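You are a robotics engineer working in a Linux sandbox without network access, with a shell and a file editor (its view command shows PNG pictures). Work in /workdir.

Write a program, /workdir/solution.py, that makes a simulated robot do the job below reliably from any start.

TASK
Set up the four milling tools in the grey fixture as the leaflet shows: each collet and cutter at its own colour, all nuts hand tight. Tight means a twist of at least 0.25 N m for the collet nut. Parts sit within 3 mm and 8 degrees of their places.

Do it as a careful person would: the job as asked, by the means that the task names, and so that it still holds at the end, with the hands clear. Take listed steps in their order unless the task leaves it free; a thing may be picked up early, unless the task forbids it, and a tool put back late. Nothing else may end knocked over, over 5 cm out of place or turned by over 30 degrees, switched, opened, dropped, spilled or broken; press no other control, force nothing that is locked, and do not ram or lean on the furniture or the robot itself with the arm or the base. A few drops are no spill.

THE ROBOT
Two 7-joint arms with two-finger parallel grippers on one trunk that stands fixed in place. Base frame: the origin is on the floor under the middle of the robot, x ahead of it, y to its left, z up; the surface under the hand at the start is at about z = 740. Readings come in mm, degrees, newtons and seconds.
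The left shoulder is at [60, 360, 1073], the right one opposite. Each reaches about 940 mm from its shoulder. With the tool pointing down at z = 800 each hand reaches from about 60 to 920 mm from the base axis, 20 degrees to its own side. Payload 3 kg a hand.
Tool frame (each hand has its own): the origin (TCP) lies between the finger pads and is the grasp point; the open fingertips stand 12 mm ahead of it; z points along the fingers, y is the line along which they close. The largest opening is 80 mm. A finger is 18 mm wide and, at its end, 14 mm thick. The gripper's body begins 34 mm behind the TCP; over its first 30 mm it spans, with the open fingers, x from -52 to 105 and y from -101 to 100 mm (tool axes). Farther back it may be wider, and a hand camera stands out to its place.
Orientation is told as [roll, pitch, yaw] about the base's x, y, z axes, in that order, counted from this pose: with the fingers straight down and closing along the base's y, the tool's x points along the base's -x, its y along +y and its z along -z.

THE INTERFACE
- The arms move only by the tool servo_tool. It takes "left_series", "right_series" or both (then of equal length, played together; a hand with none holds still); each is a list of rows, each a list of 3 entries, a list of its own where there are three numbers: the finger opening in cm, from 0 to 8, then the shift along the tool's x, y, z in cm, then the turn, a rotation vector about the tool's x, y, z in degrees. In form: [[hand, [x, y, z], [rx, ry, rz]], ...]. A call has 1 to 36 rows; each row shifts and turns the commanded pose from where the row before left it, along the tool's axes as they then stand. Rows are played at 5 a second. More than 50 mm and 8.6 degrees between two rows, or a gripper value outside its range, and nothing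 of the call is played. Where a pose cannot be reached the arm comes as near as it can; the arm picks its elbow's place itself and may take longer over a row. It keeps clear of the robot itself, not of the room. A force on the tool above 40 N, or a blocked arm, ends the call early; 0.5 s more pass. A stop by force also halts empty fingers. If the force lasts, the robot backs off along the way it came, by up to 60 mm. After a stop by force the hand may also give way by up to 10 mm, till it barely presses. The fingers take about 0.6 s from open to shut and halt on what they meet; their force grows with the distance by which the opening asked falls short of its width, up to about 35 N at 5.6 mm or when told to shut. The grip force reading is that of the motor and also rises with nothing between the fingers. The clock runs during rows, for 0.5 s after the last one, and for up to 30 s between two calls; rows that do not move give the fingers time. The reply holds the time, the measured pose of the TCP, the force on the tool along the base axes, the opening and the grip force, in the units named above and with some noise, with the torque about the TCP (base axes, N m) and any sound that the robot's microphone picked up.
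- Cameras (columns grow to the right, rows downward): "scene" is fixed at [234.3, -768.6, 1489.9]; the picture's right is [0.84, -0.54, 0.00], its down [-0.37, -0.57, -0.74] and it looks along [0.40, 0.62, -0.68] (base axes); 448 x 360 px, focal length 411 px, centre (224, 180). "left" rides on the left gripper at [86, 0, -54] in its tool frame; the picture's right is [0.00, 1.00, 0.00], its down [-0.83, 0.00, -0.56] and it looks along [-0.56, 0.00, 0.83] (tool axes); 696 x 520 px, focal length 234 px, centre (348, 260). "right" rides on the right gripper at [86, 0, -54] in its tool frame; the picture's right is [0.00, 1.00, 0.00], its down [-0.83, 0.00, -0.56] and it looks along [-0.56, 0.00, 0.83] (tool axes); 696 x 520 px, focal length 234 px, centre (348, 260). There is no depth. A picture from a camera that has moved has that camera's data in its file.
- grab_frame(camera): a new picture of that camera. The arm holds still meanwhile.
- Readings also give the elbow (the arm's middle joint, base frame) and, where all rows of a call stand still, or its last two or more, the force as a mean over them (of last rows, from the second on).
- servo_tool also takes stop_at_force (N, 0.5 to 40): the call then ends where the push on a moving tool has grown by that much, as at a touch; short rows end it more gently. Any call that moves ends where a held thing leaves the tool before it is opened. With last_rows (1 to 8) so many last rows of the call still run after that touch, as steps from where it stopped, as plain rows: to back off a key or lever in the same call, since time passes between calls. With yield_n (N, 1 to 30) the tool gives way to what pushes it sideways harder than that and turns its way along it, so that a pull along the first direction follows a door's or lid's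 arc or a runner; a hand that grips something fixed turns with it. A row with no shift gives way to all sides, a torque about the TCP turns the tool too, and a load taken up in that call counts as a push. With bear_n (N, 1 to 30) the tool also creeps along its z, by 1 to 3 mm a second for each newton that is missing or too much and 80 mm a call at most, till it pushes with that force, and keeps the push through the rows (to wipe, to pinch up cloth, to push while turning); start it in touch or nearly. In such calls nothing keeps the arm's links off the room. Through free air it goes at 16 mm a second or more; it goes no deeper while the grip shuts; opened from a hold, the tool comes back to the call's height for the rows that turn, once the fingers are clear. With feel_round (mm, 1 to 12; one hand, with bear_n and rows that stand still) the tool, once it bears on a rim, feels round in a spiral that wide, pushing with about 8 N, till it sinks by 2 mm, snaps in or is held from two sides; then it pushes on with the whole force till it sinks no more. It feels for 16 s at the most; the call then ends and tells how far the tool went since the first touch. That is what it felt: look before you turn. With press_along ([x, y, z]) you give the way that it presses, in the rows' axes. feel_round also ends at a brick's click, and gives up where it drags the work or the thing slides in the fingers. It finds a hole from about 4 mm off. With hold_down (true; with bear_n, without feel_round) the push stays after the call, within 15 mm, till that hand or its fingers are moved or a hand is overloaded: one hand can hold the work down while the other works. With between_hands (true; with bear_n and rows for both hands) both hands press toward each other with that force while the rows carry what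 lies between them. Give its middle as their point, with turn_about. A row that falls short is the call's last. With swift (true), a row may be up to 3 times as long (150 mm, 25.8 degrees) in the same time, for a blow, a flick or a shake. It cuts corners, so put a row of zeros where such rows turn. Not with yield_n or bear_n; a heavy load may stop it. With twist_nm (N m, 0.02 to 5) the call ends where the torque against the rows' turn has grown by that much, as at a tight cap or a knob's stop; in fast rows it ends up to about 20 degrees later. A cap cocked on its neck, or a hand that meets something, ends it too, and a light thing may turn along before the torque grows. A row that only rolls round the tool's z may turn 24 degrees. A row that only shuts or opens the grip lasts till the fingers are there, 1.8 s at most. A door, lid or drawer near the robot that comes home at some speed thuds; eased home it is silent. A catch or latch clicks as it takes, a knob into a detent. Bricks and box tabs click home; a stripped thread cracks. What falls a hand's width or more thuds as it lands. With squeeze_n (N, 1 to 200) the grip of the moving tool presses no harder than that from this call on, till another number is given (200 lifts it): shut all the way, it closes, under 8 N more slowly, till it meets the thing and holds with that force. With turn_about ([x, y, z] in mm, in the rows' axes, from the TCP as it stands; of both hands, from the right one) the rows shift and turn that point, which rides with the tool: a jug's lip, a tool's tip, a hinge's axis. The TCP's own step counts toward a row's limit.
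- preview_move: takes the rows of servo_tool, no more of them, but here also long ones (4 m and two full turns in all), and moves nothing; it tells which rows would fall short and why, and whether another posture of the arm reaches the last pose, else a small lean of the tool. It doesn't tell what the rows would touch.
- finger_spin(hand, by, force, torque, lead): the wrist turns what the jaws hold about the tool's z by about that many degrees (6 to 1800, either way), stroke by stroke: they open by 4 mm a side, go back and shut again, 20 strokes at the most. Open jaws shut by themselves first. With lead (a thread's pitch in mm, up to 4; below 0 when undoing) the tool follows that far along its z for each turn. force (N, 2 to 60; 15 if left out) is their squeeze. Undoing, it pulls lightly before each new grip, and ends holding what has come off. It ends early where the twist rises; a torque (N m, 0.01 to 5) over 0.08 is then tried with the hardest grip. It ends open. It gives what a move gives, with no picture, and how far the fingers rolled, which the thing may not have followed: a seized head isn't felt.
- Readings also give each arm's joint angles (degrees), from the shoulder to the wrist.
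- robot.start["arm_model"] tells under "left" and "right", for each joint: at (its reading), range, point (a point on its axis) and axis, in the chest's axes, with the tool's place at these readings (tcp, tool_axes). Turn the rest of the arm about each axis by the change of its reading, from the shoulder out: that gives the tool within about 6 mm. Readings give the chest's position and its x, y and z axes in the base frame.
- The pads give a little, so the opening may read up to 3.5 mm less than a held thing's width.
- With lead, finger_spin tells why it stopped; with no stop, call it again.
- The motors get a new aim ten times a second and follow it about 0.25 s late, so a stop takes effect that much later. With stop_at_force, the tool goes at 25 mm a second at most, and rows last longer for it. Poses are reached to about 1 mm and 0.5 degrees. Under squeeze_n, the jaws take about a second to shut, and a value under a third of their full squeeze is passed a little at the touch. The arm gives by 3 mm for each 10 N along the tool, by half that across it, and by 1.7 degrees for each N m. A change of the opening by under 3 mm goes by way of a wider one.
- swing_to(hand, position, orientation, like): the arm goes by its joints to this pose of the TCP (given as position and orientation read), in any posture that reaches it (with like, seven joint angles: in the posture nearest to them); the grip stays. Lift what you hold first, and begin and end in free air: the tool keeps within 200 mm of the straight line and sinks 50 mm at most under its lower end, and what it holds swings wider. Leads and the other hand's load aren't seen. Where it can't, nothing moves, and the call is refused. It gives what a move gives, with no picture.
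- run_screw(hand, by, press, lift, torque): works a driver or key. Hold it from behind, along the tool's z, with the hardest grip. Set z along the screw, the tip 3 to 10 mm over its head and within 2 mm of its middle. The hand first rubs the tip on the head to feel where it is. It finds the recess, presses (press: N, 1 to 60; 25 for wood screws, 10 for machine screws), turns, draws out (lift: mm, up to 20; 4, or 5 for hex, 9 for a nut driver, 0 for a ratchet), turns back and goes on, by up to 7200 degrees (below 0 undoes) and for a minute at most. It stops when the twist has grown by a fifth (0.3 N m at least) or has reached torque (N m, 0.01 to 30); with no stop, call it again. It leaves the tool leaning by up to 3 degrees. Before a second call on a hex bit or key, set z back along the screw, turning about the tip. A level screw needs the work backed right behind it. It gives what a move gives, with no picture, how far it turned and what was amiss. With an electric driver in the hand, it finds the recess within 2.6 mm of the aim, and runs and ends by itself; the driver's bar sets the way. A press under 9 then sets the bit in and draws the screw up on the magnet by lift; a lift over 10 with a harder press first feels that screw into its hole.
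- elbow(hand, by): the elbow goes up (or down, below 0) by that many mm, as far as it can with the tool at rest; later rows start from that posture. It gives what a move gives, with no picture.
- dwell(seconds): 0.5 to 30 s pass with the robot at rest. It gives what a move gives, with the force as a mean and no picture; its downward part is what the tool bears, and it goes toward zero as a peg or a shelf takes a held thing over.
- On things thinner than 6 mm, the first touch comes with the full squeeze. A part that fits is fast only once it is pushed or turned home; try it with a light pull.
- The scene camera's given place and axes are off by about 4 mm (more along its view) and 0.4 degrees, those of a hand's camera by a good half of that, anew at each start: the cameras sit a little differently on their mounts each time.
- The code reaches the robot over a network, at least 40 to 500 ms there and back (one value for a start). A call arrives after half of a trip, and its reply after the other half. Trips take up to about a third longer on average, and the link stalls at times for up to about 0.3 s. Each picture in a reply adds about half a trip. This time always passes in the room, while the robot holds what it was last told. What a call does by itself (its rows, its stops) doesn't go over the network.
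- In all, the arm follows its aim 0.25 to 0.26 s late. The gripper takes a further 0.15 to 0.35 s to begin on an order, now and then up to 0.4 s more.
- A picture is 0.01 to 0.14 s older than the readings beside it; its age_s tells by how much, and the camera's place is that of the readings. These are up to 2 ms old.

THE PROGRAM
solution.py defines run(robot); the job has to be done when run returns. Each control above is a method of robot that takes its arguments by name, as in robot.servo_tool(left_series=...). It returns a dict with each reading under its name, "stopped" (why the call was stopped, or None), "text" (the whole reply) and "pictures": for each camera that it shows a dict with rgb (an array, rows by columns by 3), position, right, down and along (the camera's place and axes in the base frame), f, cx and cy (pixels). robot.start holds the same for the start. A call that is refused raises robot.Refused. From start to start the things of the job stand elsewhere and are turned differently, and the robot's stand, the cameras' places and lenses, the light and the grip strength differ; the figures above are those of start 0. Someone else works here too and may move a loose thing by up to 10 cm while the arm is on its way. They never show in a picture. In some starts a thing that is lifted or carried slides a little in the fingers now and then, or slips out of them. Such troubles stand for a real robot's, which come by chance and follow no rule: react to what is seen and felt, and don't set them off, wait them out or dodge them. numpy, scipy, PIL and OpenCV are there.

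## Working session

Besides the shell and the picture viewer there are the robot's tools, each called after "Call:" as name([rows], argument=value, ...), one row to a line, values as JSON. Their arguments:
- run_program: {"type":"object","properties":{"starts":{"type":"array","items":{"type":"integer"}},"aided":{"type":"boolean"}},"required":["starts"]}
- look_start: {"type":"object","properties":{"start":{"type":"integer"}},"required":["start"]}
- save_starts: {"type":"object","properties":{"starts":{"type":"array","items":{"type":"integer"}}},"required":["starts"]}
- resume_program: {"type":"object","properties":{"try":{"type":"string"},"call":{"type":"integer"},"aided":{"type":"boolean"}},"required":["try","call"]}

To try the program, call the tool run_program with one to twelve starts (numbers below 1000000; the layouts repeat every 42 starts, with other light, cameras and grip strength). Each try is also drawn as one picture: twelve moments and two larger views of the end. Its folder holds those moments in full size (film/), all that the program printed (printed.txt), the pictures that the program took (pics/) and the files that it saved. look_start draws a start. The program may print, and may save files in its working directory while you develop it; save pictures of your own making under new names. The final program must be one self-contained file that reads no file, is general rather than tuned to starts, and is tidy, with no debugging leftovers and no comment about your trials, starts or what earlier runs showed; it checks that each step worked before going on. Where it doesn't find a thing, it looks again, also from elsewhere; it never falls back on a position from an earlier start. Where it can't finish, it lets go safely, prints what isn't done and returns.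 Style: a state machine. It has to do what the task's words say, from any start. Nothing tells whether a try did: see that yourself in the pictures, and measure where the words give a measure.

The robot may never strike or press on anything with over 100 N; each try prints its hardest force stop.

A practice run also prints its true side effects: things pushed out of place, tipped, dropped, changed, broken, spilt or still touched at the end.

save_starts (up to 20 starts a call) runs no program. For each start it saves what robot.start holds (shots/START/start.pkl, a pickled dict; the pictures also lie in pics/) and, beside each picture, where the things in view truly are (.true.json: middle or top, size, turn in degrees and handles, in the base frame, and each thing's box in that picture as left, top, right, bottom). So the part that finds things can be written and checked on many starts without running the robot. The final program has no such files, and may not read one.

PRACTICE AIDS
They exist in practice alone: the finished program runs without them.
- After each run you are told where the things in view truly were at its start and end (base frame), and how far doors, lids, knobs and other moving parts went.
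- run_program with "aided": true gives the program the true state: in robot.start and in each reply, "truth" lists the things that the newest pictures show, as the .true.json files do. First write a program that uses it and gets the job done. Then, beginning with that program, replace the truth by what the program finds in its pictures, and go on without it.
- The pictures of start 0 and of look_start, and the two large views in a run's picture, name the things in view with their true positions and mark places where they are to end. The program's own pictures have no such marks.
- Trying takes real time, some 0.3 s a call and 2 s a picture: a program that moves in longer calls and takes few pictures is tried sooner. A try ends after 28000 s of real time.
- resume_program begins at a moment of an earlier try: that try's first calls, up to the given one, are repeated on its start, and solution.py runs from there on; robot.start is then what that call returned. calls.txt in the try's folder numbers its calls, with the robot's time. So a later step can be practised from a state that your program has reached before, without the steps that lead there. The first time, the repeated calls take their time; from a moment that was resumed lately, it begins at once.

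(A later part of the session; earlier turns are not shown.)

```bash
cd /workdir; cat src/b_shapes.py src/c_arm.py
```

```text
# ---------------------------------------------------------------- shapes

class Look(IntEnum):
    """What a surface looks like in a picture."""
    RED = 0
    YELLOW = auto()
    GREEN = auto()
    BLUE = auto()
    GOLD = auto()
    WOOD = auto()
    PAPER = auto()
    BENCH = auto()
    STEEL = auto()
    POLISHED = auto()            # bright where it faces up; else it mirrors the bench
    BLACK = auto()
    GREY = auto()
    NOT_WOOD = auto()
    ANY = auto()


COLOURS = (Look.RED, Look.YELLOW, Look.GREEN, Look.BLUE)


@dataclass
class Solid:
    """A box (size: half its width and depth) or a rod (size: its radius at either end)."""
    centre: np.ndarray
    axes: np.ndarray
    half_length: float
    size: tuple
    is_rod: bool
    look: Look

    @classmethod
    def box(cls, low, high, look=Look.ANY):
        half = np.subtract(high, low) / 2
        return cls(low + half, np.eye(3), half[2], tuple(half[:2]), False, look)

    @classmethod
    def rod(cls, low, high, radii, y=0.0):
        return cls(np.array([0, y, (low + high) / 2]), np.eye(3), (high - low) / 2, radii, True, Look.ANY)

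    def moved(self, origin, axes):
        return replace(self, centre=origin + axes @ self.centre, axes=axes @ self.axes)

    def ends(self):
        """The outlines of its two end faces."""
        if self.is_rod:
            rims = np.multiply.outer(self.size, circle(16))
        else:
            rims = np.stack([grid([-1, 1], [-1, 1], [0]) * [*self.size, 0]] * 2)
        return self.centre + (rims + np.multiply.outer([[-1], [1]], UP * self.half_length)) @ self.axes.T

    def distance(self, points):
        x, y, z = ((points - self.centre) @ self.axes).T
        if self.is_rod:
            gaps = [np.hypot(x, y) - np.interp(z, [-self.half_length, self.half_length], self.size)]
        else:
            gaps = [np.abs(x) - self.size[0], np.abs(y) - self.size[1]]
        gaps = np.array(gaps + [np.abs(z) - self.half_length])
        return np.sqrt((np.maximum(gaps, 0) ** 2).sum(axis=0)) + np.minimum(gaps.max(axis=0), 0)


def distance(solids, points, cap):
    """How far the points are from the solids, counted up to cap."""
    flat = points.reshape(-1, 3)
    gap = np.full(len(flat), float(cap))
    x, y, z = flat.T.copy()
    for solid in solids:
        corners = solid.ends().reshape(-1, 3)
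        low, high = corners.min(axis=0) - cap, corners.max(axis=0) + cap
        near = np.flatnonzero((z < high[2]) & (x > low[0]) & (x < high[0]) & (y > low[1]) & (y < high[1]))
        if len(near):
            gap[near] = np.minimum(gap[near], solid.distance(flat[near]))
    return gap.reshape(points.shape[:-1])


def line(start, end, spacing=5.0):
    """Points along an edge, each with the edge's direction."""
    step = np.subtract(end, start, dtype=float)
    n = int(np.ceil(np.linalg.norm(step) / spacing))
    return np.hstack([start + np.outer(np.arange(n) + 0.5, step / n), np.tile(unit(step), (n, 1))])


def rim(centre, radius, count):
    return np.hstack([centre + radius * circle(count), np.cross(UP, circle(count))])


def rectangle(xs, ys, z, spacing=5.0):
    corners = grid(xs, ys, [z])[[0, 1, 3, 2, 0]]
    return np.vstack([line(a, b, spacing) for a, b in zip(corners, corners[1:])])


def patch(points, look, normals=UP):
    """Points on a surface, each with its normal and its look."""
    return np.column_stack([points[:, :3], np.broadcast_to(normals, (len(points), 3)), np.full(len(points), look)])


@dataclass(eq=False)
class Shape:
    """A thing in its own frame: what it fills, how it looks, and how it can rest."""
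    name: str
    solids: list
    skin: np.ndarray
    edges: np.ndarray
    mark: tuple                  # its most telling spot: place, look and radius
    rests: tuple = ((0, 0),)     # tilt of its z, and height of its origin above what bears it

    def outline(self, eye):
        return self.edges


@dataclass(eq=False)
class Lathe(Shape):
    """A part that is round about its z."""
    profile: np.ndarray = None   # height and radius, from the foot round the outside to the top
    stands: bool = False         # whether it is safe upright on the bench
    grips: tuple = ()            # holds across it: height, width, how far past the axis the pads must reach, cost
    pinches: tuple = ()          # holds along it: height, width and the TCP's distance from the axis

    @classmethod
    def of(cls, name, faces, **more):
        """Faces are the profile's corners, each with the look of the face that ends there."""
        profile = np.array([face[:2] for face in faces], float)
        solids, skin = [], []
        for (z0, r0), (z1, r1), (_, _, look) in zip(profile, profile[1:], faces[1:]):
            if z1 > z0:
                solids.append(Solid.rod(z0, z1, (r0, r1)))
            if look is not None:
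                share = np.tile([0.2, 0.8, 0.5], 4)[:, None]
                points = circle(12) * (r0 + (r1 - r0) * share) + UP * (z0 + (z1 - z0) * share)
                skin.append(patch(points, look, unit(circle(12) * (z1 - z0) - UP * (r1 - r0))))
        edges = np.vstack([rim(UP * z, r, int(12 + r)) for z, r in profile if r > 0])
        return cls(name, solids, np.vstack(skin), edges, profile=profile, **more)

    @property
    def foot(self):
        return self.profile[0, 0]

    @property
    def top(self):
        return self.profile[-1, 0]

    @property
    def hull(self):
        """Points all round it."""
        return np.vstack([solid.ends().reshape(-1, 3)[::2] for solid in self.solids])

    def outline(self, eye):
        """Its rims and its contour, as far as it does not hide them itself."""
        edges = [self.edges]
        for (z0, r0), (z1, r1) in zip(self.profile, self.profile[1:]):
            spread = (r0 + (r1 - r0) * (eye[2] - z0) / max(z1 - z0, 1e-6)) / max(np.hypot(*eye[:2]), 1e-6)
            if z1 > z0 and abs(spread) < 1:
                for sign in (-1, 1):
                    out = heading(np.degrees(np.arctan2(eye[1], eye[0]) + sign * np.arccos(spread)))
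                    edges.append(line(out * r0 + UP * z0, out * r1 + UP * z1, 2.0))
        edges = np.vstack(edges)
        rays = edges[:, None, :3] + unit(eye - edges[:, :3])[:, None] * np.geomspace(1.5, 70, 16)[:, None]
        radius = np.interp(rays[..., 2], *self.profile[1:-1].T, left=0, right=0)
        return edges[(np.hypot(rays[..., 0], rays[..., 1]) > radius - 0.2).all(axis=1)]


@dataclass(eq=False)
class Body:
    """A shape at a place."""
    shape: Shape
    origin: np.ndarray
    axes: np.ndarray
    grade: float = 0.0           # how well the pictures bear it out

    @property
    def axis(self):
        return self.axes[:, 2]

    @property
    def solids(self):
        return [solid.moved(self.origin, self.axes) for solid in self.shape.solids]

    @property
    def bulk(self):
        """Its solids, without the small ones."""
        volumes = np.array([solid.half_length * np.prod(solid.size) for solid in self.shape.solids])
        return list(compress(self.solids, volumes > 0.04 * volumes.sum()))

    def at(self, points):
        return self.origin + np.asarray(points, float) @ self.axes.T

    def within(self, place, axes):
        """The body as seen from a frame."""
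        return replace(self, origin=(self.origin - place) @ axes, axes=axes.T @ self.axes)

    def carried(self, place, axes):
        """The body that is given in a frame, with that frame at this pose."""
        return replace(self, origin=place + axes @ self.origin, axes=axes @ self.axes)


def solids_of(bodies):
    return [solid for body in bodies for solid in body.solids]


# ---------------------------------------------------------------- the things of the job

SOCKETS = dict(zip(COLOURS, (135.6, 45.2, -45.2, -135.6)))
PLATE_TOP, SOCKET_TOP, KEY_TOP = 11.6, 79.5, 88.0
HOLE_FLOOR = 6.0
BENCH = np.array([[-385, 480], [-660, 660]])   # its extent about the fixture, which is bolted to it


def fixture_shape():
    solids = [Solid.box((-60, -190, 0), (44, 190, PLATE_TOP), Look.GREY), Solid.box((-20, -209, 0), (4, 209, 9))]
    skin, edges = [], [rectangle((-60, 44), (-190, 190), PLATE_TOP, 8)]
    for colour, y in SOCKETS.items():
        top = np.array([0, y, SOCKET_TOP])
        solids += [Solid.rod(PLATE_TOP, SOCKET_TOP, (30.4, 30.4), y),
                   Solid.box(top + [-8, 17, 0], (8, y + 30.5, KEY_TOP)),
                   Solid.box(top + [-8, -30.5, 0], (8, y - 17, KEY_TOP)),
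                   Solid.box((-57, y - 31, PLATE_TOP), (-35, y + 31, PLATE_TOP + 0.1), colour)]
        skin += [patch(grid([-51, -41], y + np.array([-25, -18, 18, 25]), [PLATE_TOP]), colour),
                 patch(top + 24 * circle(4), Look.STEEL)]
        rims = np.vstack([rim(top, 30.4, 48), rim(top, 17.3, 32)])
        edges += [rims[np.abs(rims[:, 0]) > 12], rectangle((-56, -36), (y - 30, y + 30), PLATE_TOP)]
    mark = ((-46, SOCKETS[Look.YELLOW], PLATE_TOP), Look.YELLOW, 20)
    return Shape("fixture", solids, np.vstack(skin), np.vstack(edges), mark)


def wooden_shape(name, x, y, height):
    def border(margin):
        return rectangle((-x - margin, x + margin), (-y - margin, y + margin), height, 25)

    skin = [patch(border(-4), Look.WOOD), patch(border(-18), Look.WOOD), patch(border(8), Look.NOT_WOOD)]
    return Shape(name, [Solid.box((-x, -y, 0), (x, y, height), Look.WOOD)], np.vstack(skin),
                 rectangle((-x, x), (-y, y), height, 8), ((0, 0, height), Look.WOOD, 50))


def leaflet_shape():
    face = turned([0, 20, 0])
    solids = [Solid.box((0, -212, 0), (90, 212, 284)).moved(np.zeros(3), face)]
    skin = [patch(grid([0], np.linspace(-200, 200, 15), [12, 110, 125]) @ face.T, Look.PAPER),
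            patch(grid([-12, -30], np.linspace(-200, 200, 15), [0]), Look.BENCH),
            patch(grid([0, 15, 30], [-240, -225, 225, 240], [0]), Look.BENCH)]
    edges = [line((0, -210, 0), (0, 210, 0), 10)] + [line((0, y, 0), face @ (0, y, 150), 8) for y in (-210, 210)]
    return Shape("leaflet", solids, np.vstack(skin), np.vstack(edges), ((55, 0, 15), Look.PAPER, 60))


def collet_shape(colour, bore):
    faces = [(-17, bore, None), (-17, 9, Look.STEEL), (9.5, 11.9, Look.ANY), (17, 12, colour), (17, bore + 1.3, colour)]
    return Lathe.of(f"{colour.name.lower()} collet", faces, mark=((0, 0, 14), colour, 10),
                    rests=((0, 17), (84, 11), (180, 17)), stands=True, grips=((18, 24, 6, 0), (0, 22, 3.5, 1)),
                    pinches=((0, 34, 5), (0, 34, 9)))


def cutter_shape(colour, shank, head):
    """The head is the profile of the cutting end."""
    faces = [(-35, 0, None), (-35, shank - 0.6, None), (-34.2, shank, None), (5, shank, None), (10.3, shank, colour),
             (11.5, shank, None), *[(z, r, Look.GOLD if r > 5 else None) for z, r in head], (head[-1][0], 0, None)]
    width = 2 * max(r for _, r in head)
    return Lathe.of(f"{colour.name.lower()} cutter", faces, mark=((0, 0, 20), Look.GOLD, 6),
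                    rests=((0, 35), (87, width / 2 - 0.8)), grips=((20, width, 3.5, 0),))


FIXTURE = fixture_shape()
CARRIER, BLOCK = wooden_shape("carrier", 90, 90, 70), wooden_shape("block", 120, 55, 20)
CARRIER_HOLES = grid([-47.5, 47.5], [-47.5, 47.5], [64])    # where a holder's origin is when it stands in one
CARRIER_ROOF = 52.0                                         # under this height it is open at two sides
FURNITURE = (CARRIER, BLOCK, leaflet_shape())
HOLDER = Lathe.of(
    "tool holder",
    [(-58, 0, None), (-58, 3.3, None), (-55.5, 5.4, None), (-50.2, 5.2, Look.BLACK), (-46.6, 3.5, None),
     (-42.2, 8.7, None), (6.2, 15.8, Look.STEEL), (6.2, 24.6, Look.BLACK), (21.8, 24.6, Look.BLACK),
     (21.8, 15.9, Look.BLACK), (43.3, 15.9, Look.STEEL), (58, 15.1, Look.STEEL), (58, 12.3, Look.STEEL)],
    mark=((0, 0, 13), Look.BLACK, 16), rests=((90, 23), (74, 21), (0, 58), (180, 58)),
    grips=((41, 32, 12, 0), (50, 31, 12, 4), (14, 49, 3.5, 1), (-8, 28, 7, 1), (-20, 25, 12, 4)),
    pinches=((14, 16, 30),))
NUT = Lathe.of(
    "collet nut",
    [(-12.5, 16, None), (-12.5, 20.8, Look.BLACK), (10, 20.7, Look.BLACK), (12.5, 18.3, None),
     (12.5, 8.9, Look.POLISHED)],
    mark=((0, 0, 12), Look.STEEL, 20), rests=((0, 12.5), (90, 21), (180, 12.5)),
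    stands=True, grips=((11, 42, 9, 0), (16, 42, 9, 3), (0, 42, 6, 1), (-11, 42, 9, 2)))
SHANKS = dict(zip(COLOURS, (3, 4, 5, 6)))
HEADS = dict(zip(COLOURS, ([(13.5, 4.4), (22, 6), (26.6, 5.6), (31, 2.6)], [(14.3, 6.7), (20.5, 7), (36, 1.9)],
                           [(13.5, 5.7), (35, 5.7)], [(14.3, 7.8), (33, 7.4)])))
COLLETS = {colour: collet_shape(colour, SHANKS[colour]) for colour in COLOURS}
CUTTERS = {colour: cutter_shape(colour, SHANKS[colour], HEADS[colour]) for colour in COLOURS}


# ---------------------------------------------------------------- the hand

def loft(near, far, spacing):
    """Points on a tapered block, given its two end faces as (x from, x to, y from, y to, z)."""
    near, far = np.array(near, float), np.array(far, float)
    levels = np.linspace(0, 1, int(np.ceil(abs(far[4] - near[4]) / spacing)) + 1)
    points = []
    for share in levels:
        x0, x1, y0, y1, z = near + (far - near) * share
        face = grid(*[np.linspace(a, b, int(np.ceil((b - a) / spacing)) + 1) for a, b in ((x0, x1), (y0, y1))], [z])
        border = np.isin(face[:, 0], (x0, x1)) | np.isin(face[:, 1], (y0, y1))
        points.append(face[border | (share == 0)])
    return np.vstack(points)


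FINGERTIP = 12.0                # how far it stands ahead of the TCP
FINGER = (loft((-9, 9, 0, 14, 12), (-9, 9, 0, 16, -8), 7), loft((-9, 9, 3, 16, -8), (-10.5, 10.5, 8, 26, -36), 10))


def fingers(opening, pieces=FINGER):
    """Points on both fingers in the tool's frame, for one opening or many."""
    finger = np.vstack(pieces) + np.multiply.outer(opening, [[0, 0.5, 0]])
    return np.concatenate([finger, finger * [1, -1, 1]], axis=-2)


HAND = np.vstack([loft((-16, 16, -101, 101, -35), (-32, 32, -101, 101, -98), 16),
                  loft((-52, -29, -16, 16, -40), (-52, -29, -16, 16, -88), 16),
                  loft((71, 106, -15, 15, -47), (71, 106, -15, 15, -85), 12),
                  loft((40, 72, -8, 8, -72), (25, 57, -8, 8, -92), 16),
                  grid([0], [0], [-105, -130, -160]).repeat(16, axis=0) + np.tile(46 * circle(16), (3, 1)),
                  loft((-35, 35, -90, 90, -108), (-35, 35, -90, 90, -150), 25)])


# ---------------------------------------------------------------- arms

class Linkage:
    """The kinematics of one arm, for many postures at a time."""

    REST = np.array([0.0, 20.0, 0.0, 100.0, 0.0, 60.0, -45.0])
    HOME = np.array([0.0, -5.0, 0.0, 115.0, 0.0, 70.0, 0.0])
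    STIFFNESS = np.array([0.1, 0.1, 1.0, 0.0, 0.4, 0.1, 0.05])
    STRAIGHT_ELBOW = 35.0
    ACROSS_CHEST = 72.0
    LEVER = 300.0

    def __init__(self, model, chest):
        self.zero = np.array(model["at"])
        self.low, self.high = (np.array(model["range"]) + [7, -7]).T
        self.low[3], self.high[0] = self.STRAIGHT_ELBOW, self.ACROSS_CHEST
        self.points = np.array(model["point"]) + chest
        self.lines = unit(model["axis"])
        self.handedness = np.sign(self.lines[0, 2])    # the arms are mirror images
        self.tcp = np.array(model["tcp"]) + chest
        self.axes = Rotation.from_matrix(np.array(model["tool_axes"]).T).as_matrix()

    def forward(self, q):
        """The TCP, the tool's axes, and each joint's point and direction."""
        angle = np.radians(q - self.zero)[:, :, None, None]
        turn, shift = np.tile(np.eye(3), (len(q), 1, 1)), np.zeros((len(q), 3))
        points, lines = [], []
        for j, (point, line) in enumerate(zip(self.points, self.lines)):
            points.append(turn @ point + shift)
            lines.append(turn @ line)
            k = np.cross(np.eye(3), line)
            turn = turn @ (np.eye(3) + np.sin(angle[:, j]) * k + (1 - np.cos(angle[:, j])) * (k @ k))
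            shift = points[-1] - turn @ point
        return turn @ self.tcp + shift, turn @ self.axes, np.stack(points, 1), np.stack(lines, 1)

    def pose(self, posture):
        return tuple(column[0] for column in self.forward(posture[None])[:2])

    def roll(self, q):
        """How far postures have the tool rolled about its z from the middle of the wrist's range."""
        return (q[..., 6] - self.REST[6]) * np.sign(self.lines[6] @ self.axes[:, 2])

    def solve(self, place, axes, q, rounds, relax=0):
        """Postures for the poses, starting from q, and which of them get there."""
        for i in range(rounds):
            tcp, now, points, lines = self.forward(q)
            error = np.hstack([(place - tcp) / self.LEVER, np.radians(turn_between(now, axes))])
            jac = np.concatenate([np.cross(lines, tcp[:, None] - points) / self.LEVER, lines], axis=2)
            pull = np.radians(self.REST - q) * self.STIFFNESS * (0.3 if i < relax else 0.0)
            step = pull
            for _ in range(2):
                wanted = error - np.einsum("nji,nj->ni", jac, pull)
                gram = np.einsum("nji,njk->nik", jac, jac) + 1e-3 * np.eye(6)
                step = pull + (jac @ np.linalg.solve(gram, wanted[..., None]))[..., 0]
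                stuck = ((q <= self.low) & (step < 0)) | ((q >= self.high) & (step > 0))
                jac, pull = jac * ~stuck[..., None], pull * ~stuck
            step = np.degrees(step)
            step /= np.maximum(1, np.abs(step).max(axis=1, keepdims=True) / 25)
            q = np.clip(q + step, self.low, self.high)
        tcp, now = self.forward(q)[:2]
        near = np.linalg.norm(place - tcp, axis=1) < 0.7
        return q, near & (np.linalg.norm(turn_between(now, axes), axis=1) < 0.3)

    def postures(self, place, axes):
        """An easy posture for each pose, and which of the poses can be reached."""
        seeds = np.tile(self.REST, (len(place), 1))
        reach = place - self.points[0]
        seeds[:, 0] = np.degrees(np.arctan2(reach[:, 1], reach[:, 0])) * self.handedness
        best, gap = seeds.copy(), np.full(len(place), np.inf)
        for roll in np.linspace(self.low[6], self.high[6], 9):
            seeds[:, 6] = roll
            off = np.linalg.norm(turn_between(self.forward(seeds)[1], axes), axis=1)
            best[off < gap], gap = seeds[off < gap], np.minimum(off, gap)
        return self.solve(place, axes, best, 26, relax=16)

    def off_other_shoulder(self, q):
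        """How far postures keep the wrist from the other arm's shoulder, seen from above."""
        return np.linalg.norm(self.forward(q)[2][:, 5, :2] - self.points[0, :2] * [1, -1], axis=1)

    def strain(self, q):
        """How awkward postures are: near the joints' ends, or with the elbow swung out."""
        room = np.minimum(q - self.low, self.high - q)
        return (np.maximum(0, 1 - room / 20) ** 2).sum(axis=1) * 2 + (q[:, 2] / 50) ** 2


class Arm:
    """One arm with its gripper and camera."""

    PARK = np.array([-45.0, -10.0, 0.0, 125.0, 0.0, 65.0, -45.0])
    STOPS = {"stop_at_force", "twist_nm", "feel_round"}

    def __init__(self, robot, side):
        self.robot, self.side = robot, side
        self.reply = robot.start
        self.linkage = Linkage(robot.start["arm_model"][side], np.array(robot.start["chest position"]))
        self.opening = min(80.0, self.reading("gripper_width"))
        self.mount_error = np.zeros(6)
        self.refused = []            # postures that it would not go to

    def reading(self, name):
        return np.array(self.reply[f"{self.side}_{name}"], float)

    @property
    def place(self):
        return self.reading("position")

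    @property
    def axes(self):
        return Rotation.from_euler("xyz", self.reading("orientation"), degrees=True).as_matrix() @ FINGERS_DOWN

    @property
    def posture(self):
        return self.reading("joint angles")

    @property
    def width(self):
        return float(self.reading("gripper_width"))

    def call(self, control, **arguments):
        """Use one of the robot's controls; returns why it was stopped, if a stop was asked for."""
        try:
            self.reply = getattr(self.robot, control)(**arguments)
        except self.robot.Refused as refusal:
            if "like" in arguments:
                self.refused.append(np.array(arguments["like"]))
            raise Setback(f"{control} was refused: {refusal}") from refusal
        if self.reply["stopped"] and not self.STOPS & arguments.keys():
            raise Setback(f"the {self.side} arm was stopped: {self.reply['stopped']}")
        return self.reply["stopped"]

    def play(self, steps, **options):
        """Play (shift, turn) steps along the tool's axes."""
        rows = [[float(self.opening) / 10, [float(v) / 10 for v in shift], [float(v) for v in turn]]
                for shift, turn in steps]
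        for i in range(0, len(rows), 36):
            stopped = self.call("servo_tool", **{f"{self.side}_series": rows[i:i + 36]}, **options)
            if stopped:
                return stopped
        return None

    def hold_still(self, rows=1, **options):
        return self.play([(np.zeros(3), np.zeros(3))] * rows, **options)

    def set_fingers(self, opening):
        self.opening = min(80.0, opening)
        self.hold_still()

    def glide(self, place, axes=None, step=30.0, **options):
        """Move the tool along a straight line, by so many mm a row."""
        start = self.axes
        shift = place - self.place
        turn = np.zeros(3) if axes is None else start.T @ turn_between(start, axes)
        n = int(max(1, np.ceil(np.linalg.norm(shift) / step), np.ceil(np.linalg.norm(turn) / 8)))
        return self.play([((start @ turned(turn * i / n)).T @ shift / n, turn / n) for i in range(n)], **options)

    def roll(self, by, step, wait=1, **options):
        """Wait so many rows, then roll the tool about its z by so many degrees a row."""
        n = int(np.ceil(abs(by) / step))
        return self.play([(np.zeros(3), np.zeros(3))] * wait + [(np.zeros(3), UP * by / n)] * n, **options)

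    def rise(self, by):
        self.glide(self.place + UP * by, step=15)

    def settle(self, place, axes, within=0.5):
        """Go to a pose close by, and take out what is left of the error."""
        for _ in range(4):
            if np.linalg.norm(place - self.place) < within and np.linalg.norm(turn_between(self.axes, axes)) < 0.6:
                return
            self.glide(place, axes, step=15)
        if np.linalg.norm(place - self.place) > 3:
            raise Setback(f"the {self.side} arm falls short")

    def swing(self, q):
        """Go to a posture by the joints, in legs short enough to keep near the straight way."""
        start = self.posture
        legs = int(np.ceil(np.abs((q - start) * [1, 1, 1, 1, 1, 1, 0.4]).max() / 60))
        for i in range(1, legs + 1):
            via = start + (q - start) * i / legs
            place, axes = self.linkage.pose(via)
            angles = Rotation.from_matrix(axes @ FINGERS_DOWN).as_euler("xyz", degrees=True)
            self.call("swing_to", hand=self.side, position=place.tolist(), orientation=angles.tolist(),
                      like=via.tolist())

    def shyness(self, q):
        """A cost for postures like those that were refused."""
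        return sum(12 * np.exp(-np.sum((q - refused)[:, :6] ** 2, axis=1) / 35 ** 2) for refused in self.refused)

    def shoot(self):
        self.hold_still()
        return Shot(self, self.robot.grab_frame(camera=self.side)["pictures"][self.side])
```

```bash
cd /workdir; cat src/e_plan.py; cat tools/dev.py; cat tools/rd.py; cat tools/tr.sh
```

```text
# ---------------------------------------------------------------- planning

HOVER = 70.0
NARROW, WIDE = 7.0, 16.0        # how much wider than a part the fingers open
CAMERA = np.array([86.0, 0.0, -54.0])
FOREARM = np.array([[0, 0], [0, 70], [80, 60], [160, 50], [220, 0], [300, 0]])   # from the wrist: up it, and aside
YAWS = np.arange(0, 360, 10)


@dataclass
class Poses:
    """Poses of the tool to choose from, each with the width of what it grips, its kind of hold and its cost."""
    places: np.ndarray
    axes: np.ndarray
    widths: np.ndarray
    holds: np.ndarray
    costs: np.ndarray
    openings: np.ndarray = None
    postures: np.ndarray = None

    def __len__(self):
        return len(self.costs)

    def __getitem__(self, which):
        return Poses(*(None if column is None else column[which] for column in vars(self).values()))

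    def __add__(self, other):
        pairs = zip(vars(self).values(), vars(other).values())
        return Poses(*(np.concatenate(pair) for pair in pairs if pair[0] is not None))

    def charged(self, costs):
        """The poses that are still possible with these costs added, the cheapest first."""
        costs = self.costs + costs
        return replace(self, costs=costs)[np.argsort(costs)[:np.isfinite(costs).sum()]]

    def under(self, budget):
        return self[self.costs < budget]

    def from_above(self, most_lean):
        """The poses with the fingers pointing down enough, and closing level enough."""
        lean, askew = angle_between(self.axes[:, :, 2], -UP), np.abs(angle_between(self.axes[:, :, 1], UP) - 90)
        costs = (lean / 45) ** 2 + (np.maximum(lean - 58, 0) / 4) ** 2 + (askew / 15) ** 2
        return self.charged(np.where((lean < most_lean) & (askew < 41), costs, np.inf))

    def varied(self, seed, count=20000):
        """Many poses near these, a little shifted and askew; dearer the more they are so."""
        poses = self[np.arange(count) % len(self)]
        shifts, turns = np.random.default_rng(seed).uniform(-1, 1, (2, count, 3)) * [[[4, 0, 2]], [[8, 5, 5]]]
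        costs = np.linalg.norm(shifts, axis=1) / 2 + np.abs(turns[:, 0]) / 6
        return replace(poses, places=poses.places + np.einsum("nij,nj->ni", poses.axes, shifts),
                       axes=poses.axes @ turned(turns), costs=poses.costs + costs)

    def carry(self, points):
        return self.places[:, None] + points @ np.swapaxes(self.axes, 1, 2)

    @property
    def least(self):
        return self.costs.min(initial=np.inf)


def crowding(gap, need, easy):
    """The cost of a gap: endless under what is needed, and fading as it widens."""
    return np.where(gap < need, np.inf, 5 * np.exp((need - np.maximum(gap, need)) / easy))


def swept_gap(solids, points, cap):
    """For each set of points, the least gap to the solids on the way straight up."""
    gap = np.full(len(points), float(cap))
    for rise in (0, 12, 30, 55):
        free = gap > 0
        gap[free] = np.minimum(gap[free], distance(solids, points[free] + UP * rise, cap).min(axis=1))
    return gap


def arm_gap(linkage, postures, solids):
    """The least gap round the wrist and the forearm, taken as a cluster of balls."""
    _, axes, joints, lines = linkage.forward(postures)
    up_the_arm = lines[:, 4] * np.sign(np.sum(lines[:, 4] * (joints[:, 3] - joints[:, 5]), axis=1, keepdims=True))
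    forearm = joints[:, 5:6] + FOREARM @ np.stack([up_the_arm, lines[:, 5] * linkage.handedness], axis=1)
    balls = np.concatenate([forearm, joints[:, 6:] - [[80], [125]] * axes[:, None, :, 2]], axis=1)
    return np.minimum(distance(solids, balls, 110), balls[..., 2] - TABLE).min(axis=1) - 56


def with_room(poses, solids):
    """The poses at which the hand has room, each with the opening that suits it."""
    low = poses.carry(fingers(poses.widths + WIDE))[..., 2].min(axis=1) - TABLE
    poses = poses.charged(crowding(low, 0.8, 1))
    narrow, wide = (crowding(swept_gap(solids, poses.carry(fingers(poses.widths + slack)), 12), 1.5, 2.5)
                    for slack in (NARROW, WIDE))
    poses.openings = poses.widths + np.where(narrow + 0.6 < wide, NARROW, WIDE)
    poses = poses.charged(np.minimum(narrow + 0.6, wide))
    hand = poses.carry(HAND)
    return poses.charged(crowding(np.minimum(swept_gap(solids, hand, 30), hand[..., 2].min(axis=1) - TABLE), 4, 6))


def in_reach(arm, poses, solids):
    """The poses that the arm reaches, also from above, each with its posture."""
    linkage = arm.linkage
    poses = poses.charged(np.where(np.linalg.norm(poses.places - linkage.points[0], axis=1) < 990, 0, np.inf))
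    if not len(poses):
        return poses
    poses.postures, reached = linkage.postures(poses.places, poses.axes)
    reached &= linkage.solve(poses.places + UP * HOVER, poses.axes, poses.postures, 8)[1]
    costs = linkage.strain(poses.postures) + crowding(arm_gap(linkage, poses.postures, solids), 8, 10)
    costs += crowding(linkage.off_other_shoulder(poses.postures), 270, 12) + arm.shyness(poses.postures)
    return poses.charged(np.where(reached, costs, np.inf))


@cache
def holds_of(shape):
    """The ways to hold a part, as poses in its own frame; dearer where the camera sees a long part end on."""
    holds = []
    for (height, width, least, cost), slant, back in product(shape.grips, range(-150, 151, 10), (0, 4, 8, 11)):
        axes = tool_axes(0, slant)
        tcp = UP * height - unit(axes[:, 2] * [1, 1, 0]) * back
        bite = 12 * abs(axes[0, 2]) + 9 * abs(axes[2, 2]) - back
        pads = distance(shape.solids, tcp + fingers(width) @ axes.T, 5)
        hand = distance(shape.solids, tcp + HAND @ axes.T, 10)
        if pads.min() > -1.2 and hand.min() > 5 and (back == 0 or (abs(slant) > 25 and bite > least)):
            end_on = (unit(axes @ CAMERA)[2] ** 2 * (height - shape.foot) / 100) ** 2
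            holds.append((tcp, axes, width, len(holds), cost + back / 4 + 3 * end_on))
    for (height, width, radius), roll, skew in product(shape.pinches, (-90, 90), (0, -15, 15)):
        axes = tool_axes(0, 90) @ turned(UP * roll)
        tcp = UP * height - axes[:, 2] * (radius + abs(skew) / 15)
        holds.append((tcp, axes @ turned([0, skew, 0]), width, len(holds), 4 + abs(skew) / 10))
    return Poses(*map(np.array, zip(*holds)))


def scoops_of(part):
    """Poses for taking a small lying part askew, just over what it lies on; it turns as the fingers shut."""
    axes, hull = tool_axes(*grid(YAWS, range(-30, 31, 15)).T), part.at(part.shape.hull)
    pad = grid(range(-9, 10, 3), [0], range(-8, 13, 2)) @ np.swapaxes(axes, 1, 2)
    heights = max(TABLE, hull[:, 2].min()) + 1.7 - pad[..., 2].min(axis=1)
    meets = np.exp(-((heights[:, None] + pad[..., 2] - part.origin[2]) / 3) ** 2) + 1e-9
    places = part.origin - np.einsum("nm,nmi->ni", meets / meets.sum(axis=1, keepdims=True), pad)
    places[:, 2] = heights
    widths, skew = np.ptp(hull @ axes[:, :, 1].T, axis=0), np.abs(axes[:, :, 1] @ part.axis)
    return Poses(places, axes, widths, -1 - np.arange(len(axes)), 6 + 4 * skew)[(skew > 0.67) & (widths < 73)]


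def picks_of(part, solids, variant=0):
    """The poses with room to take a part, dearer where it is hidden from the camera above. Variant 0 is plain holds."""
    holds = holds_of(part.shape)
    poses = holds[np.tile(holds.holds, len(YAWS))]
    spins = (axes_along(part.axis) @ turned(np.outer(YAWS, UP))).repeat(len(holds), axis=0)
    poses.places, poses.axes = part.origin + np.einsum("nij,nj->ni", spins, poses.places), spins @ poses.axes
    poses = poses.from_above(61).varied(variant) if variant else poses + scoops_of(part)
    poses = with_room(poses.from_above(61), solids)
    poses = poses.charged(np.where(swept_gap(part.solids, poses.carry(fingers(poses.openings)), 3) > 1, 0, np.inf))
    eyes = poses.carry(CAMERA[None]) + UP * HOVER
    marks = part.at(np.outer([part.shape.foot / 2, part.shape.top], UP))
    sight = np.linspace(marks + 0 * eyes, eyes, 16, axis=2)[:, :, 2:]
    return poses.charged(2.0 * (distance(solids, sight, 5).min(axis=2) < 0).mean(axis=1))


def drops_of(arm, held, width, target, solids, budget=np.inf):
    """The poses at which the arm can bring a held part (given in the tool's frame) to a target."""
    base = tool_axes(0, 30 if target.tilt and abs(held.axis[2]) > 0.97 else 0)
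    axes = turned(np.outer(YAWS, UP)) @ tilting(base @ held.axis, target.tilt) @ base
    zeros, pointing_away = np.zeros(len(YAWS)), (axes @ held.axis)[:, 0] + np.sin(np.radians(target.tilt))
    poses = Poses(target.origin - axes @ held.origin, axes, width + zeros, zeros, target.cost + pointing_away)
    return in_reach(arm, with_room(poses.from_above(85).under(budget), solids).under(budget), solids)


def route(arm, goal, solids, load):
    """The postures that lead from above the tool to above the goal, as low as is clear for the hand and its load."""
    linkage = arm.linkage
    points = np.vstack([HAND, fingers(max(arm.width, arm.opening)), load])
    for middle in ([], [linkage.HOME]):
        ends = np.array([arm.posture, goal])
        places, axes = linkage.forward(ends)[:2]
        for level in np.arange(places[:, 2].min(), 1200, 25):
            ends, reached = linkage.solve(np.maximum(places, [-np.inf, -np.inf, level]), axes, ends, 6)
            stops = [ends[0], *middle, ends[1]]
            way = np.vstack([np.linspace(a, b, int(np.abs(b - a).max() / 3) + 2) for a, b in zip(stops, stops[1:])])
            tcps, turns = linkage.forward(way)[:2]
            swept = tcps[:, None] + points @ np.swapaxes(turns, 1, 2)
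            if (reached.all() and swept[..., 2].min() > TABLE + 90 and distance(solids, swept, 25).min() > 20
                    and arm_gap(linkage, way, solids).min() > 20):
                return stops
    raise Setback("there is no clear way for the arm")




# ---- dev shim
import pickle as _pk, time as _tm, traceback as _tb
np.set_printoptions(precision=1,suppress=True,linewidth=170)
class _Log:
    def __init__(s,r):
        s._r=r; s.start=r.start; s.Refused=r.Refused; s.f=open('log.pkl','wb'); s.truth=r.start.get('truth'); s.n=0; s.last=r.start
        s._w('start',{},r.start)
    def _w(s,name,k,rep):
        rep=dict(rep)
        if 'pictures' in rep: rep['pictures']={c:{**p,'rgb':cv2.imencode('.png',p['rgb'])[1]} for c,p in rep['pictures'].items()}
        _pk.dump((name,k,rep),s.f); s.f.flush()
    def __getattr__(s,name):
        def f(**k):
            try: rep=getattr(s._r,name)(**k)
            except s.Refused as e:
                s._w(name,k,{'refused':str(e)}); raise
            s.n+=1; s._w(name,k,rep); s.truth=rep.get('truth',s.truth)
            if 't' in rep: s.last=rep
            if name!='grab_frame' and (rep.get('stopped') or 'feel_round' in k or name=='finger_spin' or 'twist_nm' in k):
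                h=k.get('hand') or ('left' if 'left_series' in k else 'right')
                _t('      #%d'%s.n,name[:6],[x for x in k if x in Arm.STOPS],str(rep['stopped'])[:70],'z',rep[h+'_position'][2],'F',rep[h+'_contact_force'],'w',rep[h+'_gripper_width'],rep.get('fingers rolled',''))
            if rep.get('sound') or rep.get('sounds'): _t('      #%d sound'%s.n,rep.get('sound') or rep.get('sounds'))
            return rep
        return f
_T=open('trace.txt','w')
def _t(*a): print(*a,file=_T,flush=True)
_N={'ball nose cutter':'red cutter','taper cutter':'yellow cutter','end cutter':'green cutter','roughing cutter':'blue cutter'}
def _err(b):
    c=[t for t in _L.truth or [] if _N.get(t['name'],t['name'])==b.shape.name]
    if not c: return ''
    t=min(c,key=lambda t:np.linalg.norm(t['centre']-b.origin))
    o=b.at([0,0,t['size'][2]/2-35]) if 'cutter' in t['name'] else b.origin
    return f"err {o-t['centre']} tilt {angle_between(b.axis,UP):.1f}/{t['tilt']}"
def _wrap(name):
    f=getattr(Job,name)
    def g(s):
        m=s.move
        _t(f"#{_L.n} t={_L.last['t']:.0f} cpu={_tm.process_time():.0f} {name}",*([m.part.shape.name,m.part.origin,m.arm.side,f'cost {m.cost:.1f} w{m.pick.widths} lean {angle_between(m.pick.axes[:,2],-UP):.0f}',m.target.station.colour.name if m.target.station else 'aside'] if name=='pick' else []))
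        if name=='choose': _pk.dump((_L.n,[(b.shape.name,b.origin,b.axes) for b in s.bench.bodies()],[(x.done,len(x.parts)) for x in s.bench.stations],[a.mount_error for a in s.arms]),open('state%04d.pkl'%_L.n,'wb'))
        try: r=f(s)
        except Setback as e: _t('   SETBACK',e); raise
        if name=='check': _t(f'   proud {s.proud:.1f}',_err(s.station.parts[-1]))
        if name=='put_down' and r is State.CHOOSE: _t('   rests',s.bench.loose[-1].origin,round(s.bench.loose[-1].grade,2),_err(s.bench.loose[-1]))
        if name=='survey': _t('   found',len(s.bench.furniture),len(s.bench.loose),'least',min([round(b.grade,2) for b in s.bench.loose],default=0),[a.mount_error for a in s.arms])
        return r
    g.__wrapped__=f; setattr(Job,name,g)
for _s in State:
    if _s.value: _wrap(_s.value)
_review=Bench.review; _quiet=[0]
def _rec(s,body,shot,r,a,k,tag=''):
    _t(f'   see #{_L.n} {body.shape.name} g={r.grade:.2f}{tag} moved',r.origin-body.origin,f'{angle_between(r.axis,body.axis):.1f}',_err(r))
    _pk.dump((_L.n,(body.shape.name,body.origin,body.axes),[(b.shape.name,b.origin,b.axes) for b in s.bodies(body)+list(k.get('before',()))],a,shot.arm.mount_error),_RV); _RV.flush()
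def _rv(s,body,shot,*a,**k):
    r=_review(s,body,shot,*a,**k)
    if _quiet[0]: _quiet.append((body,r,a,k))
    else: _rec(s,body,shot,r,a,k)
    return r
_lah=Job.look_at_hold
def _lh(s,shot):
    _quiet[:]=[1]; r=_lah(s,shot); q=_quiet[1:]; _quiet[:]=[0]
    _rec(s.bench,q[0][0],shot,r,q[0][2],q[0][3],f' (kept {q[0][1].grade:.2f} slid {max(x[1].grade for x in q[1:]):.2f})'); return r
Job.look_at_hold=_lh
_RV=open('reviews.pkl','wb')
Bench.review=_rv
def run(robot):
    global _L
    _L=_Log(robot); job=Job(_L); Job.MOST_SETBACKS=8
    if 'RESUME' in globals():
        SH={s.name:s for s in [FIXTURE,*FURNITURE,HOLDER,NUT,*COLLETS.values(),*CUTTERS.values()]}
        n,B,done,me=_pk.loads(RESUME); B=[Body(SH[a],o,x) for a,o,x in B]; b=job.bench; b.fixture=B.pop(0)
        while B and B[0].shape in FURNITURE: x=B.pop(0); b.furniture[x.shape]=x
        for (c,y),(d,np_) in zip(SOCKETS.items(),done):
            st=Station(c,b.fixture.at([0,y,0]),[B.pop(0) for _ in range(np_)],d); b.stations.append(st)
            if d: st.foot[:2]=st.parts[-1].origin[:2]
        b.loose=B
        for a,m in zip(job.arms,me): a.mount_error=m
        job.arm=max(job.arms,key=lambda a:np.abs(a.posture-Arm.PARK).max())
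        sv=Job.survey
        def first(s): Job.survey=sv; return State.CHOOSE
        Job.survey=first
    drops=list(globals().get('DROPS',[]))
    if drops:
        Job.MOST_SETBACKS=8+len(drops)
        trav=Job.travel
        def trav2(s,arm,posture,place=None,axes=None):
            kind=s.held and next((d for d in drops if s.held.shape.name.replace(' ','_').endswith(d)),None)
            if kind in drops and arm is s.arm and s.station:
                p=s.held.carried(arm.place,arm.axes).origin; goal=s.station.foot
                arm.glide(arm.place+UP*50); arm.glide(arm.place+[-50,0,0])
                drops.remove(kind); _t('   FORCED DROP',kind,s.held.carried(arm.place,arm.axes).origin); arm.set_fingers(arm.width+30); arm.set_fingers(0); raise Setback('forced drop')
            return trav(s,arm,posture,place,axes)
        Job.travel=trav2
    flips=list(globals().get('FLIPS',[]))
    if flips:
        nm=Bench.next_move
        def nm2(b,out):
            while flips:
                parts=[p for p in b.loose if p.shape.name.replace(' ','_').endswith(flips[0])]
                p=max(parts,key=lambda p:round(angle_between(p.axis,UP)/30)*1000-np.linalg.norm(p.origin[:2]-[500,0])); t=angle_between(p.axis,UP)
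                if t>135: _t('   FLIPPED',flips.pop(0)); continue
                tilt=74 if t<45 else 135 if p.shape is NUT else 156; h=-(p.shape.hull@heading(0,90-tilt)).min()
                m=b.best_move([x for x in parts if abs(angle_between(x.axis,UP)-t)<20],lambda part,arm:[Target(np.r_[b.spots_for(part,arm)[0].origin[:2],TABLE+h],tilt)],out)
                if m: return m
                _t('   CANNOT FLIP',flips.pop(0))
            return nm(b,out)
        Bench.next_move=nm2
    scoops=list(globals().get('SCOOPS',[]))
    if scoops:
        po=picks_of
        def po2(part,solids,variant=0):
            P=po(part,solids,variant)
            if part.shape.name.replace(' ','_') in scoops and 45<angle_between(part.axis,UP)<135 and not flips: return P[P.holds<0]
            return P
        globals()['picks_of']=po2
        pd=Job.put_down
        def pd2(s):
            n=s.held.shape.name.replace(' ','_')
            if s.move.pick.holds<0 and n in scoops: scoops.remove(n); _t('   SCOOPED',n,'w',s.arm.width)
            return pd(s)
        Job.put_down=pd2
    if globals().get('SURVEY_ONLY'):
        for arm in job.arms: job.use(arm); job.look_from(VIEWS[0][arm.side])
        return
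    try: job.run()
    except Exception: _t(_tb.format_exc()); print(_tb.format_exc()[-600:])
    _t(f"end #{_L.n} t={_L.last['t']:.0f} cpu={_tm.process_time():.0f} setbacks {job.setbacks}")
from off import *
L=log(sys.argv[1]); h=sys.argv[2]
for i in range(int(sys.argv[3]),int(sys.argv[4])):
    n,k,r=L[i]
    if h+'_position' in r: print(i,n[:5],'t%.1f'%r['t'],r[h+'_position'],r[h+'_orientation'],'F',r[h+'_contact_force'],'w',r[h+'_gripper_width'],'g',r[h+'_grasp_force'],str(r.get('stopped'))[:40],r.get('sound',''),r.get('sounds',''),len(k.get(h+'_series',[])))
    else: print(i,n)
#!/bin/bash
# compact trace
sed -e 's/stopped in row/row/; s/(left hand): //; s/(right hand): //; s/the force on the tool changed by as [a-z]*/touch/; s/the torque grew by the amount asked; t[a-z]*/twist/; s/servo_ //; s/\[.stop_at_force.\]//; s/  */ /g; s/tool holder/holder/; s/collet nut/nut/; s/ cpu=[0-9]*//' $1/trace.txt | grep -v 'choose$' | cut -c1-170
```

```bash
cd /workdir; tools/tr.sh runs/037_start56 | head -70
```

```text
#0 t=0 survey
 found 3 16 least 0.62 [array([-0.6, -2.6, 0.7, 0.1, -0.3, 0.1]), array([ 1.4, 0.4, -0.5, 0.1, 0.1, 0. ])]
#54 t=88 pick holder [610.5 380.1 763.5] left cost 3.8 w32.0 lean 40 RED
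 see #60 holder g=0.71 moved [-0.9 -0.7 0.3] 0.4 err [0.6 0.4 0.7] tilt 90.1/90
#65 t=141 insert
 see #70 holder g=0.69 (kept 0.69 slid 0.69) moved [0.3 0.3 0.9] 0.5 err [1.5 0.9 0.6] tilt 0.4/1
 #73 row 36 touch z 862.5 F [0.4, 0.3, -3.8] w 31.4 
#75 t=166 check
 #78 row 21 touch z 891.6 F [-1.3, -0.1, -0.1] w 12.6 
 proud 7.6 err [ 1.1 1.1 -7. ] tilt 0.0/0
#79 t=177 seat
 #85 ['twist_nm'] None z 866.0 F [-0.8, -1.5, 9.2] w 31.0 
 #86 ['twist_nm'] row 36 twist z 858.8 F [-0.6, -1.4, 0.4] w 30.7 
#88 t=211 check
 #91 row 24 touch z 884.2 F [0.1, 0.6, 0.8] w 11.8 
 proud 0.2 err [0.1 0.1 0. ] tilt 0.0/0
#92 t=222 pick holder [462.1 197.8 763.2] right cost 5.7 w32.0 lean 30 BLUE
 see #99 holder g=0.66 moved [-0.8 -1. 0.1] 0.3 err [-0.8 -0.2 0.4] tilt 90.3/90
#104 t=255 insert
 see #110 holder g=0.63 (kept 0.63 slid 0.65) moved [-0.8 -0.1 -0.3] 1.0 err [-0.6 -0.5 0.1] tilt 1.3/1
 #114 row 36 touch z 861.9 F [0.8, -0.3, -4.0] w 31.5 
#116 t=281 check
 #119 row 21 touch z 891.8 F [0.0, -0.5, -0.1] w 12.3 
 proud 7.8 err [ 0.6 -0.1 -7. ] tilt 0.0/0
#120 t=292 seat
 #125 ['twist_nm'] row 34 twist z 857.9 F [0.4, -0.3, 0.6] w 30.7 
#127 t=312 check
 #130 row 24 touch z 883.9 F [-0.7, -0.1, 0.0] w 11.5 
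 proud -0.1 err [-0.4 -1.1 -0. ] tilt 0.0/0
#131 t=322 pick holder [528.8 45.3 760.4] right cost 2.4 w28.0 lean 16 aside
 see #135 holder g=0.66 moved [-1. -0.9 0. ] 0.1 err [-1.2 -0.6 -0.6] tilt 74.4/74
 #138 row 8 touch z 782.8 F [-0.9, -1.1, 0.5] w 43.8 
 SETBACK the hand touched something above the holder
#138 t=338 recover
#140 t=342 survey
 found 3 14 least 0.62 [array([-0.6, -2.6, 0.7, 0.1, -0.3, 0.1]), array([ 1.4, 0.4, -0.5, 0.1, 0.1, 0. ])]
#192 t=431 pick holder [528.9 45.4 760.7] left cost 5.8 w28.0 lean 6 aside
 see #197 holder g=0.71 moved [ 0.9 -0.1 0. ] 0.1 err [ 0.8 0.3 -0.3] tilt 74.3/74
 #200 row 7 touch z 783.4 F [0.9, -0.4, -0.3] w 44.7 
 SETBACK the hand touched something above the holder
#200 t=478 recover
#202 t=482 survey
 found 3 14 least 0.63 [array([-0.6, -2.6, 0.7, 0.1, -0.3, 0.1]), array([ 1.4, 0.4, -0.5, 0.1, 0.1, 0. ])]
#254 t=565 pick holder [529.4 44.8 760.6] right cost 6.9 w16.0 lean 16 aside
 see #258 holder g=0.63 moved [-0.4 -0.5 -0.1] 0.1 err [ 0. 0.3 -0.5] tilt 74.2/74
 SETBACK the holder has slipped out of the hand
#263 t=616 recover
#265 t=620 survey
 found 3 14 least 0.62 [array([-0.6, -2.6, 0.7, 0.1, -0.3, 0.1]), array([ 1.4, 0.4, -0.5, 0.1, 0.1, 0. ])]
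#316 t=705 pick holder [527.4 55. 762.7] left cost 6.9 w16.0 lean 0 aside
 see #320 holder g=0.67 moved [ 0.4 -0.6 0. ] 0.4 err [ 0.8 0.4 -0.2] tilt 90.0/90
#326 t=755 put_down
 rests [459.9 19.7 763.1] 0.74 err [0.9 0.7 0.1] tilt 90.0/90
#342 t=786 pick holder [459.9 19.7 763.1] right cost 4.5 w32.0 lean 40 GREEN
 see #349 holder g=0.70 moved [-1.5 -0.6 -0. ] 0.1 err [-0.6 0.1 0.1] tilt 89.9/90
#355 t=821 insert
 see #360 holder g=0.65 (kept 0.65 slid 0.64) moved [-1.6 -0.8 -0.8] 0.3 err [-1.4 -0.9 0.2] tilt 0.5/0
 #365 row 36 touch z 863.8 F [0.7, -0.4, -4.0] w 31.5 
#367 t=847 check
 #371 row 21 touch z 892.0 F [-0.2, 0.2, 1.0] w 12.2 
 proud 8.0 err [ 0.8 -0.7 -7. ] tilt 0.0/0
#372 t=860 seat
 #377 ['twist_nm'] None z 865.8 F [0.9, -1.2, 11.2] w 31.0 
 #378 ['twist_nm'] row 22 twist z 858.4 F [0.6, 1.1, 0.6] w 31.1 
#380 t=886 check
 #383 row 25 touch z 884.1 F [0.3, -0.1, 0.4] w 12.0 
 proud 0.1 err [-0.2 -0.7 -0. ] tilt 0.0/0
#384 t=897 pick nut [ 827.8 -104.5 752.5] right cost 2.8 w42.0 lean 10 aside
 see #388 nut g=0.74 moved [-0.6 0.6 0. ] 0.2 err [-0.8 1.1 0.5] tilt 0.2/0
#393 t=915 put_down
```

```bash
cd /workdir; tools/tr.sh runs/037_start113 | grep -v "^ see\|proud\|check$" | head -80
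```

```text
#0 t=0 survey
 found 3 16 least 0.63 [array([ 2.1, -1.2, 2.2, -0.1, 0.2, -0. ]), array([ 3.1, -0.8, -3.7, 0.1, -0.3, -0.1])]
#53 t=69 pick nut [879.6 -65.5 752.3] right cost 5.2 w42.0 lean 30 aside
#62 t=114 put_down
 #67 row 15 touch z 762.2 F [0.2, -0.1, 0.1] w 40.7 
 rests [ 406.1 -119.3 752.5] 0.72 err [ 0.1 -0.3 0.5] tilt 0.0/0
#81 t=143 pick nut [745.8 -31.1 752.3] right cost 10.4 w42 lean 13 aside
#93 t=185 put_down
 rests [384.6 119.9 752.5] 0.7 err [-0.4 -1.1 0.5] tilt 0.0/0
#108 t=207 survey
 found 3 16 least 0.62 [array([ 2.1, -1.2, 2.2, -0.1, 0.2, -0. ]), array([ 3.1, -0.8, -3.7, 0.1, -0.3, -0.1])]
#159 t=276 pick holder [488.1 -14. 762.3] right cost 4.1 w32.0 lean 40 BLUE
#172 t=327 insert
 #180 row 3 touch z 862.7 F [0.9, -0.3, -2.5] w 31.5 
 #185 row 21 touch z 891.6 F [0.0, 0.0, 1.1] w 12.6 
#186 t=357 seat
 #192 ['twist_nm'] row 34 twist z 855.9 F [0.4, 0.2, 0.3] w 30.8 
 #197 row 25 touch z 884.1 F [-0.7, -0.1, 0.7] w 11.9 
#198 t=386 pick holder [537.7 198.2 762.9] right cost 1.9 w28.0 lean 0 aside
#208 t=409 put_down
 #211 [] row 1 the held thing left the tool; the comma z 877.3 F [-0.3, 1.2, -0.4] w 0.0 
 SETBACK the right arm was stopped: row 1 the held thing left the tool; the commanded pose is now the measured one
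#211 t=416 recover
#213 t=419 survey
 found 3 15 least 0.63 [array([ 2.1, -1.2, 2.2, -0.1, 0.2, -0. ]), array([ 3.1, -0.8, -3.7, 0.1, -0.3, -0.1])]
#264 t=489 pick holder [545.4 -24.9 760. ] left cost 2.3 w32.0 lean 24 RED
#276 t=536 insert
#282 t=543 insert
 #291 row 3 touch z 862.8 F [0.0, -0.1, -2.8] w 31.3 
 #296 row 21 touch z 891.8 F [-1.1, 0.3, 0.8] w 11.4 
#297 t=572 seat
 #303 ['twist_nm'] None z 865.7 F [-1.2, 0.9, 11.0] w 31.5 
 #304 ['twist_nm'] None z 857.5 F [-3.0, 0.5, 9.5] w 31.0 
 #309 row 24 touch z 884.2 F [0.5, 0.0, 0.2] w 12.1 
#310 t=615 pick holder [828.2 106.3 762.7] left cost 3.7 w49.0 lean 19 aside
 #320 [] row 5 the held thing left the tool; the comman z 833.6 F [-0.4, -0.2, 0.3] w 0.0 
 SETBACK the left arm was stopped: row 5 the held thing left the tool; the commanded pose is now the measured one
#320 t=636 recover
#322 t=639 survey
 found 3 14 least 0.63 [array([ 2.1, -1.2, 2.2, -0.1, 0.2, -0. ]), array([ 3.1, -0.8, -3.7, 0.1, -0.3, -0.1])]
#375 t=712 pick holder [671. 406.3 763.7] left cost 5.5 w16.0 lean 10 aside
#386 t=760 put_down
 #390 row 14 touch z 796.9 F [-0.3, 0.5, -4.1] w 15.8 
 rests [485.4 28.2 762.6] 0.73 err [ 0.4 0.2 -0.4] tilt 90.3/90
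#402 t=783 pick holder [485.4 28.2 762.6] right cost 4.7 w32.0 lean 40 GREEN
#415 t=812 insert
 #426 row 36 touch z 863.2 F [0.6, -0.6, -3.2] w 31.8 
 #431 row 21 touch z 891.8 F [0.3, 0.8, 0.4] w 11.7 
#432 t=845 seat
 #439 ['twist_nm'] row 25 twist z 858.2 F [1.5, -0.5, 1.0] w 31.1 
 #444 row 25 touch z 884.2 F [-0.5, -0.2, -0.2] w 12.0 
#445 t=874 pick holder [889.5 131.2 761.2] left cost 8.2 w49.0 lean 38 aside
#458 t=898 put_down
 rests [488.7 24.7 761.4] 0.73 err [ 0.7 0.7 -0.6] tilt 73.5/73
#475 t=923 pick holder [488.7 24.7 761.4] left cost 1.9 w32.0 lean 43 YELLOW
#486 t=943 insert
 #497 row 4 touch z 864.1 F [-0.7, 0.9, -2.2] w 30.7 
 #502 row 22 touch z 891.7 F [0.2, 0.5, -0.3] w 12.6 
#503 t=977 seat
 #508 ['twist_nm'] None z 865.5 F [0.3, -0.9, 10.6] w 31.2 
 #509 ['twist_nm'] None z 864.9 F [0.1, 0.9, 11.0] w 31.2 
 #510 ['twist_nm'] row 18 twist z 856.1 F [-0.4, 0.7, 0.8] w 31.1 
 #515 row 24 touch z 884.1 F [-0.2, -0.4, -0.6] w 11.9 
#516 t=1019 pick yellow collet [ 566.2 -186.5 757. ] left cost 0.6 w24.0 lean 0 YELLOW
#526 t=1039 insert
 #533 row 16 touch z 884.5 F [1.0, 0.0, 0.7] w 24.1 
 #538 row 25 touch z 894.3 F [0.6, 0.4, 0.5] w 8.0 
#539 t=1063 pick blue collet [ 617.9 -397.1 762.8] right cost 2.1 w24.0 lean 0 BLUE
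#550 t=1084 insert
 #558 row 16 touch z 884.3 F [0.0, 1.1, 0.1] w 23.0 
 #563 row 25 touch z 894.4 F [0.2, -0.7, 0.3] w 8.0 
#564 t=1108 pick green collet [ 884.1 -401.1 756.9] right cost 1.3 w24.0 lean 20 GREEN
#575 t=1128 insert
 #581 row 14 touch z 886.6 F [0.9, 0.1, 0.5] w 23.9 
 #586 row 24 touch z 894.2 F [-0.7, 0.1, 0.3] w 7.6 
#587 t=1150 pick red collet [ 676.3 -382.6 762.8] right cost 1.3 w24.0 lean 10 RED
#597 t=1167 insert
 #607 row 14 touch z 885.6 F [0.6, -0.5, 0.3] w 23.3 
 #612 row 26 touch z 894.2 F [-1.0, 0.0, 0.0] w 8.6 
#613 t=1194 pick blue cutter [ 690.6 -441.1 781. ] right cost 0.5 w15.6 lean 0 BLUE
```

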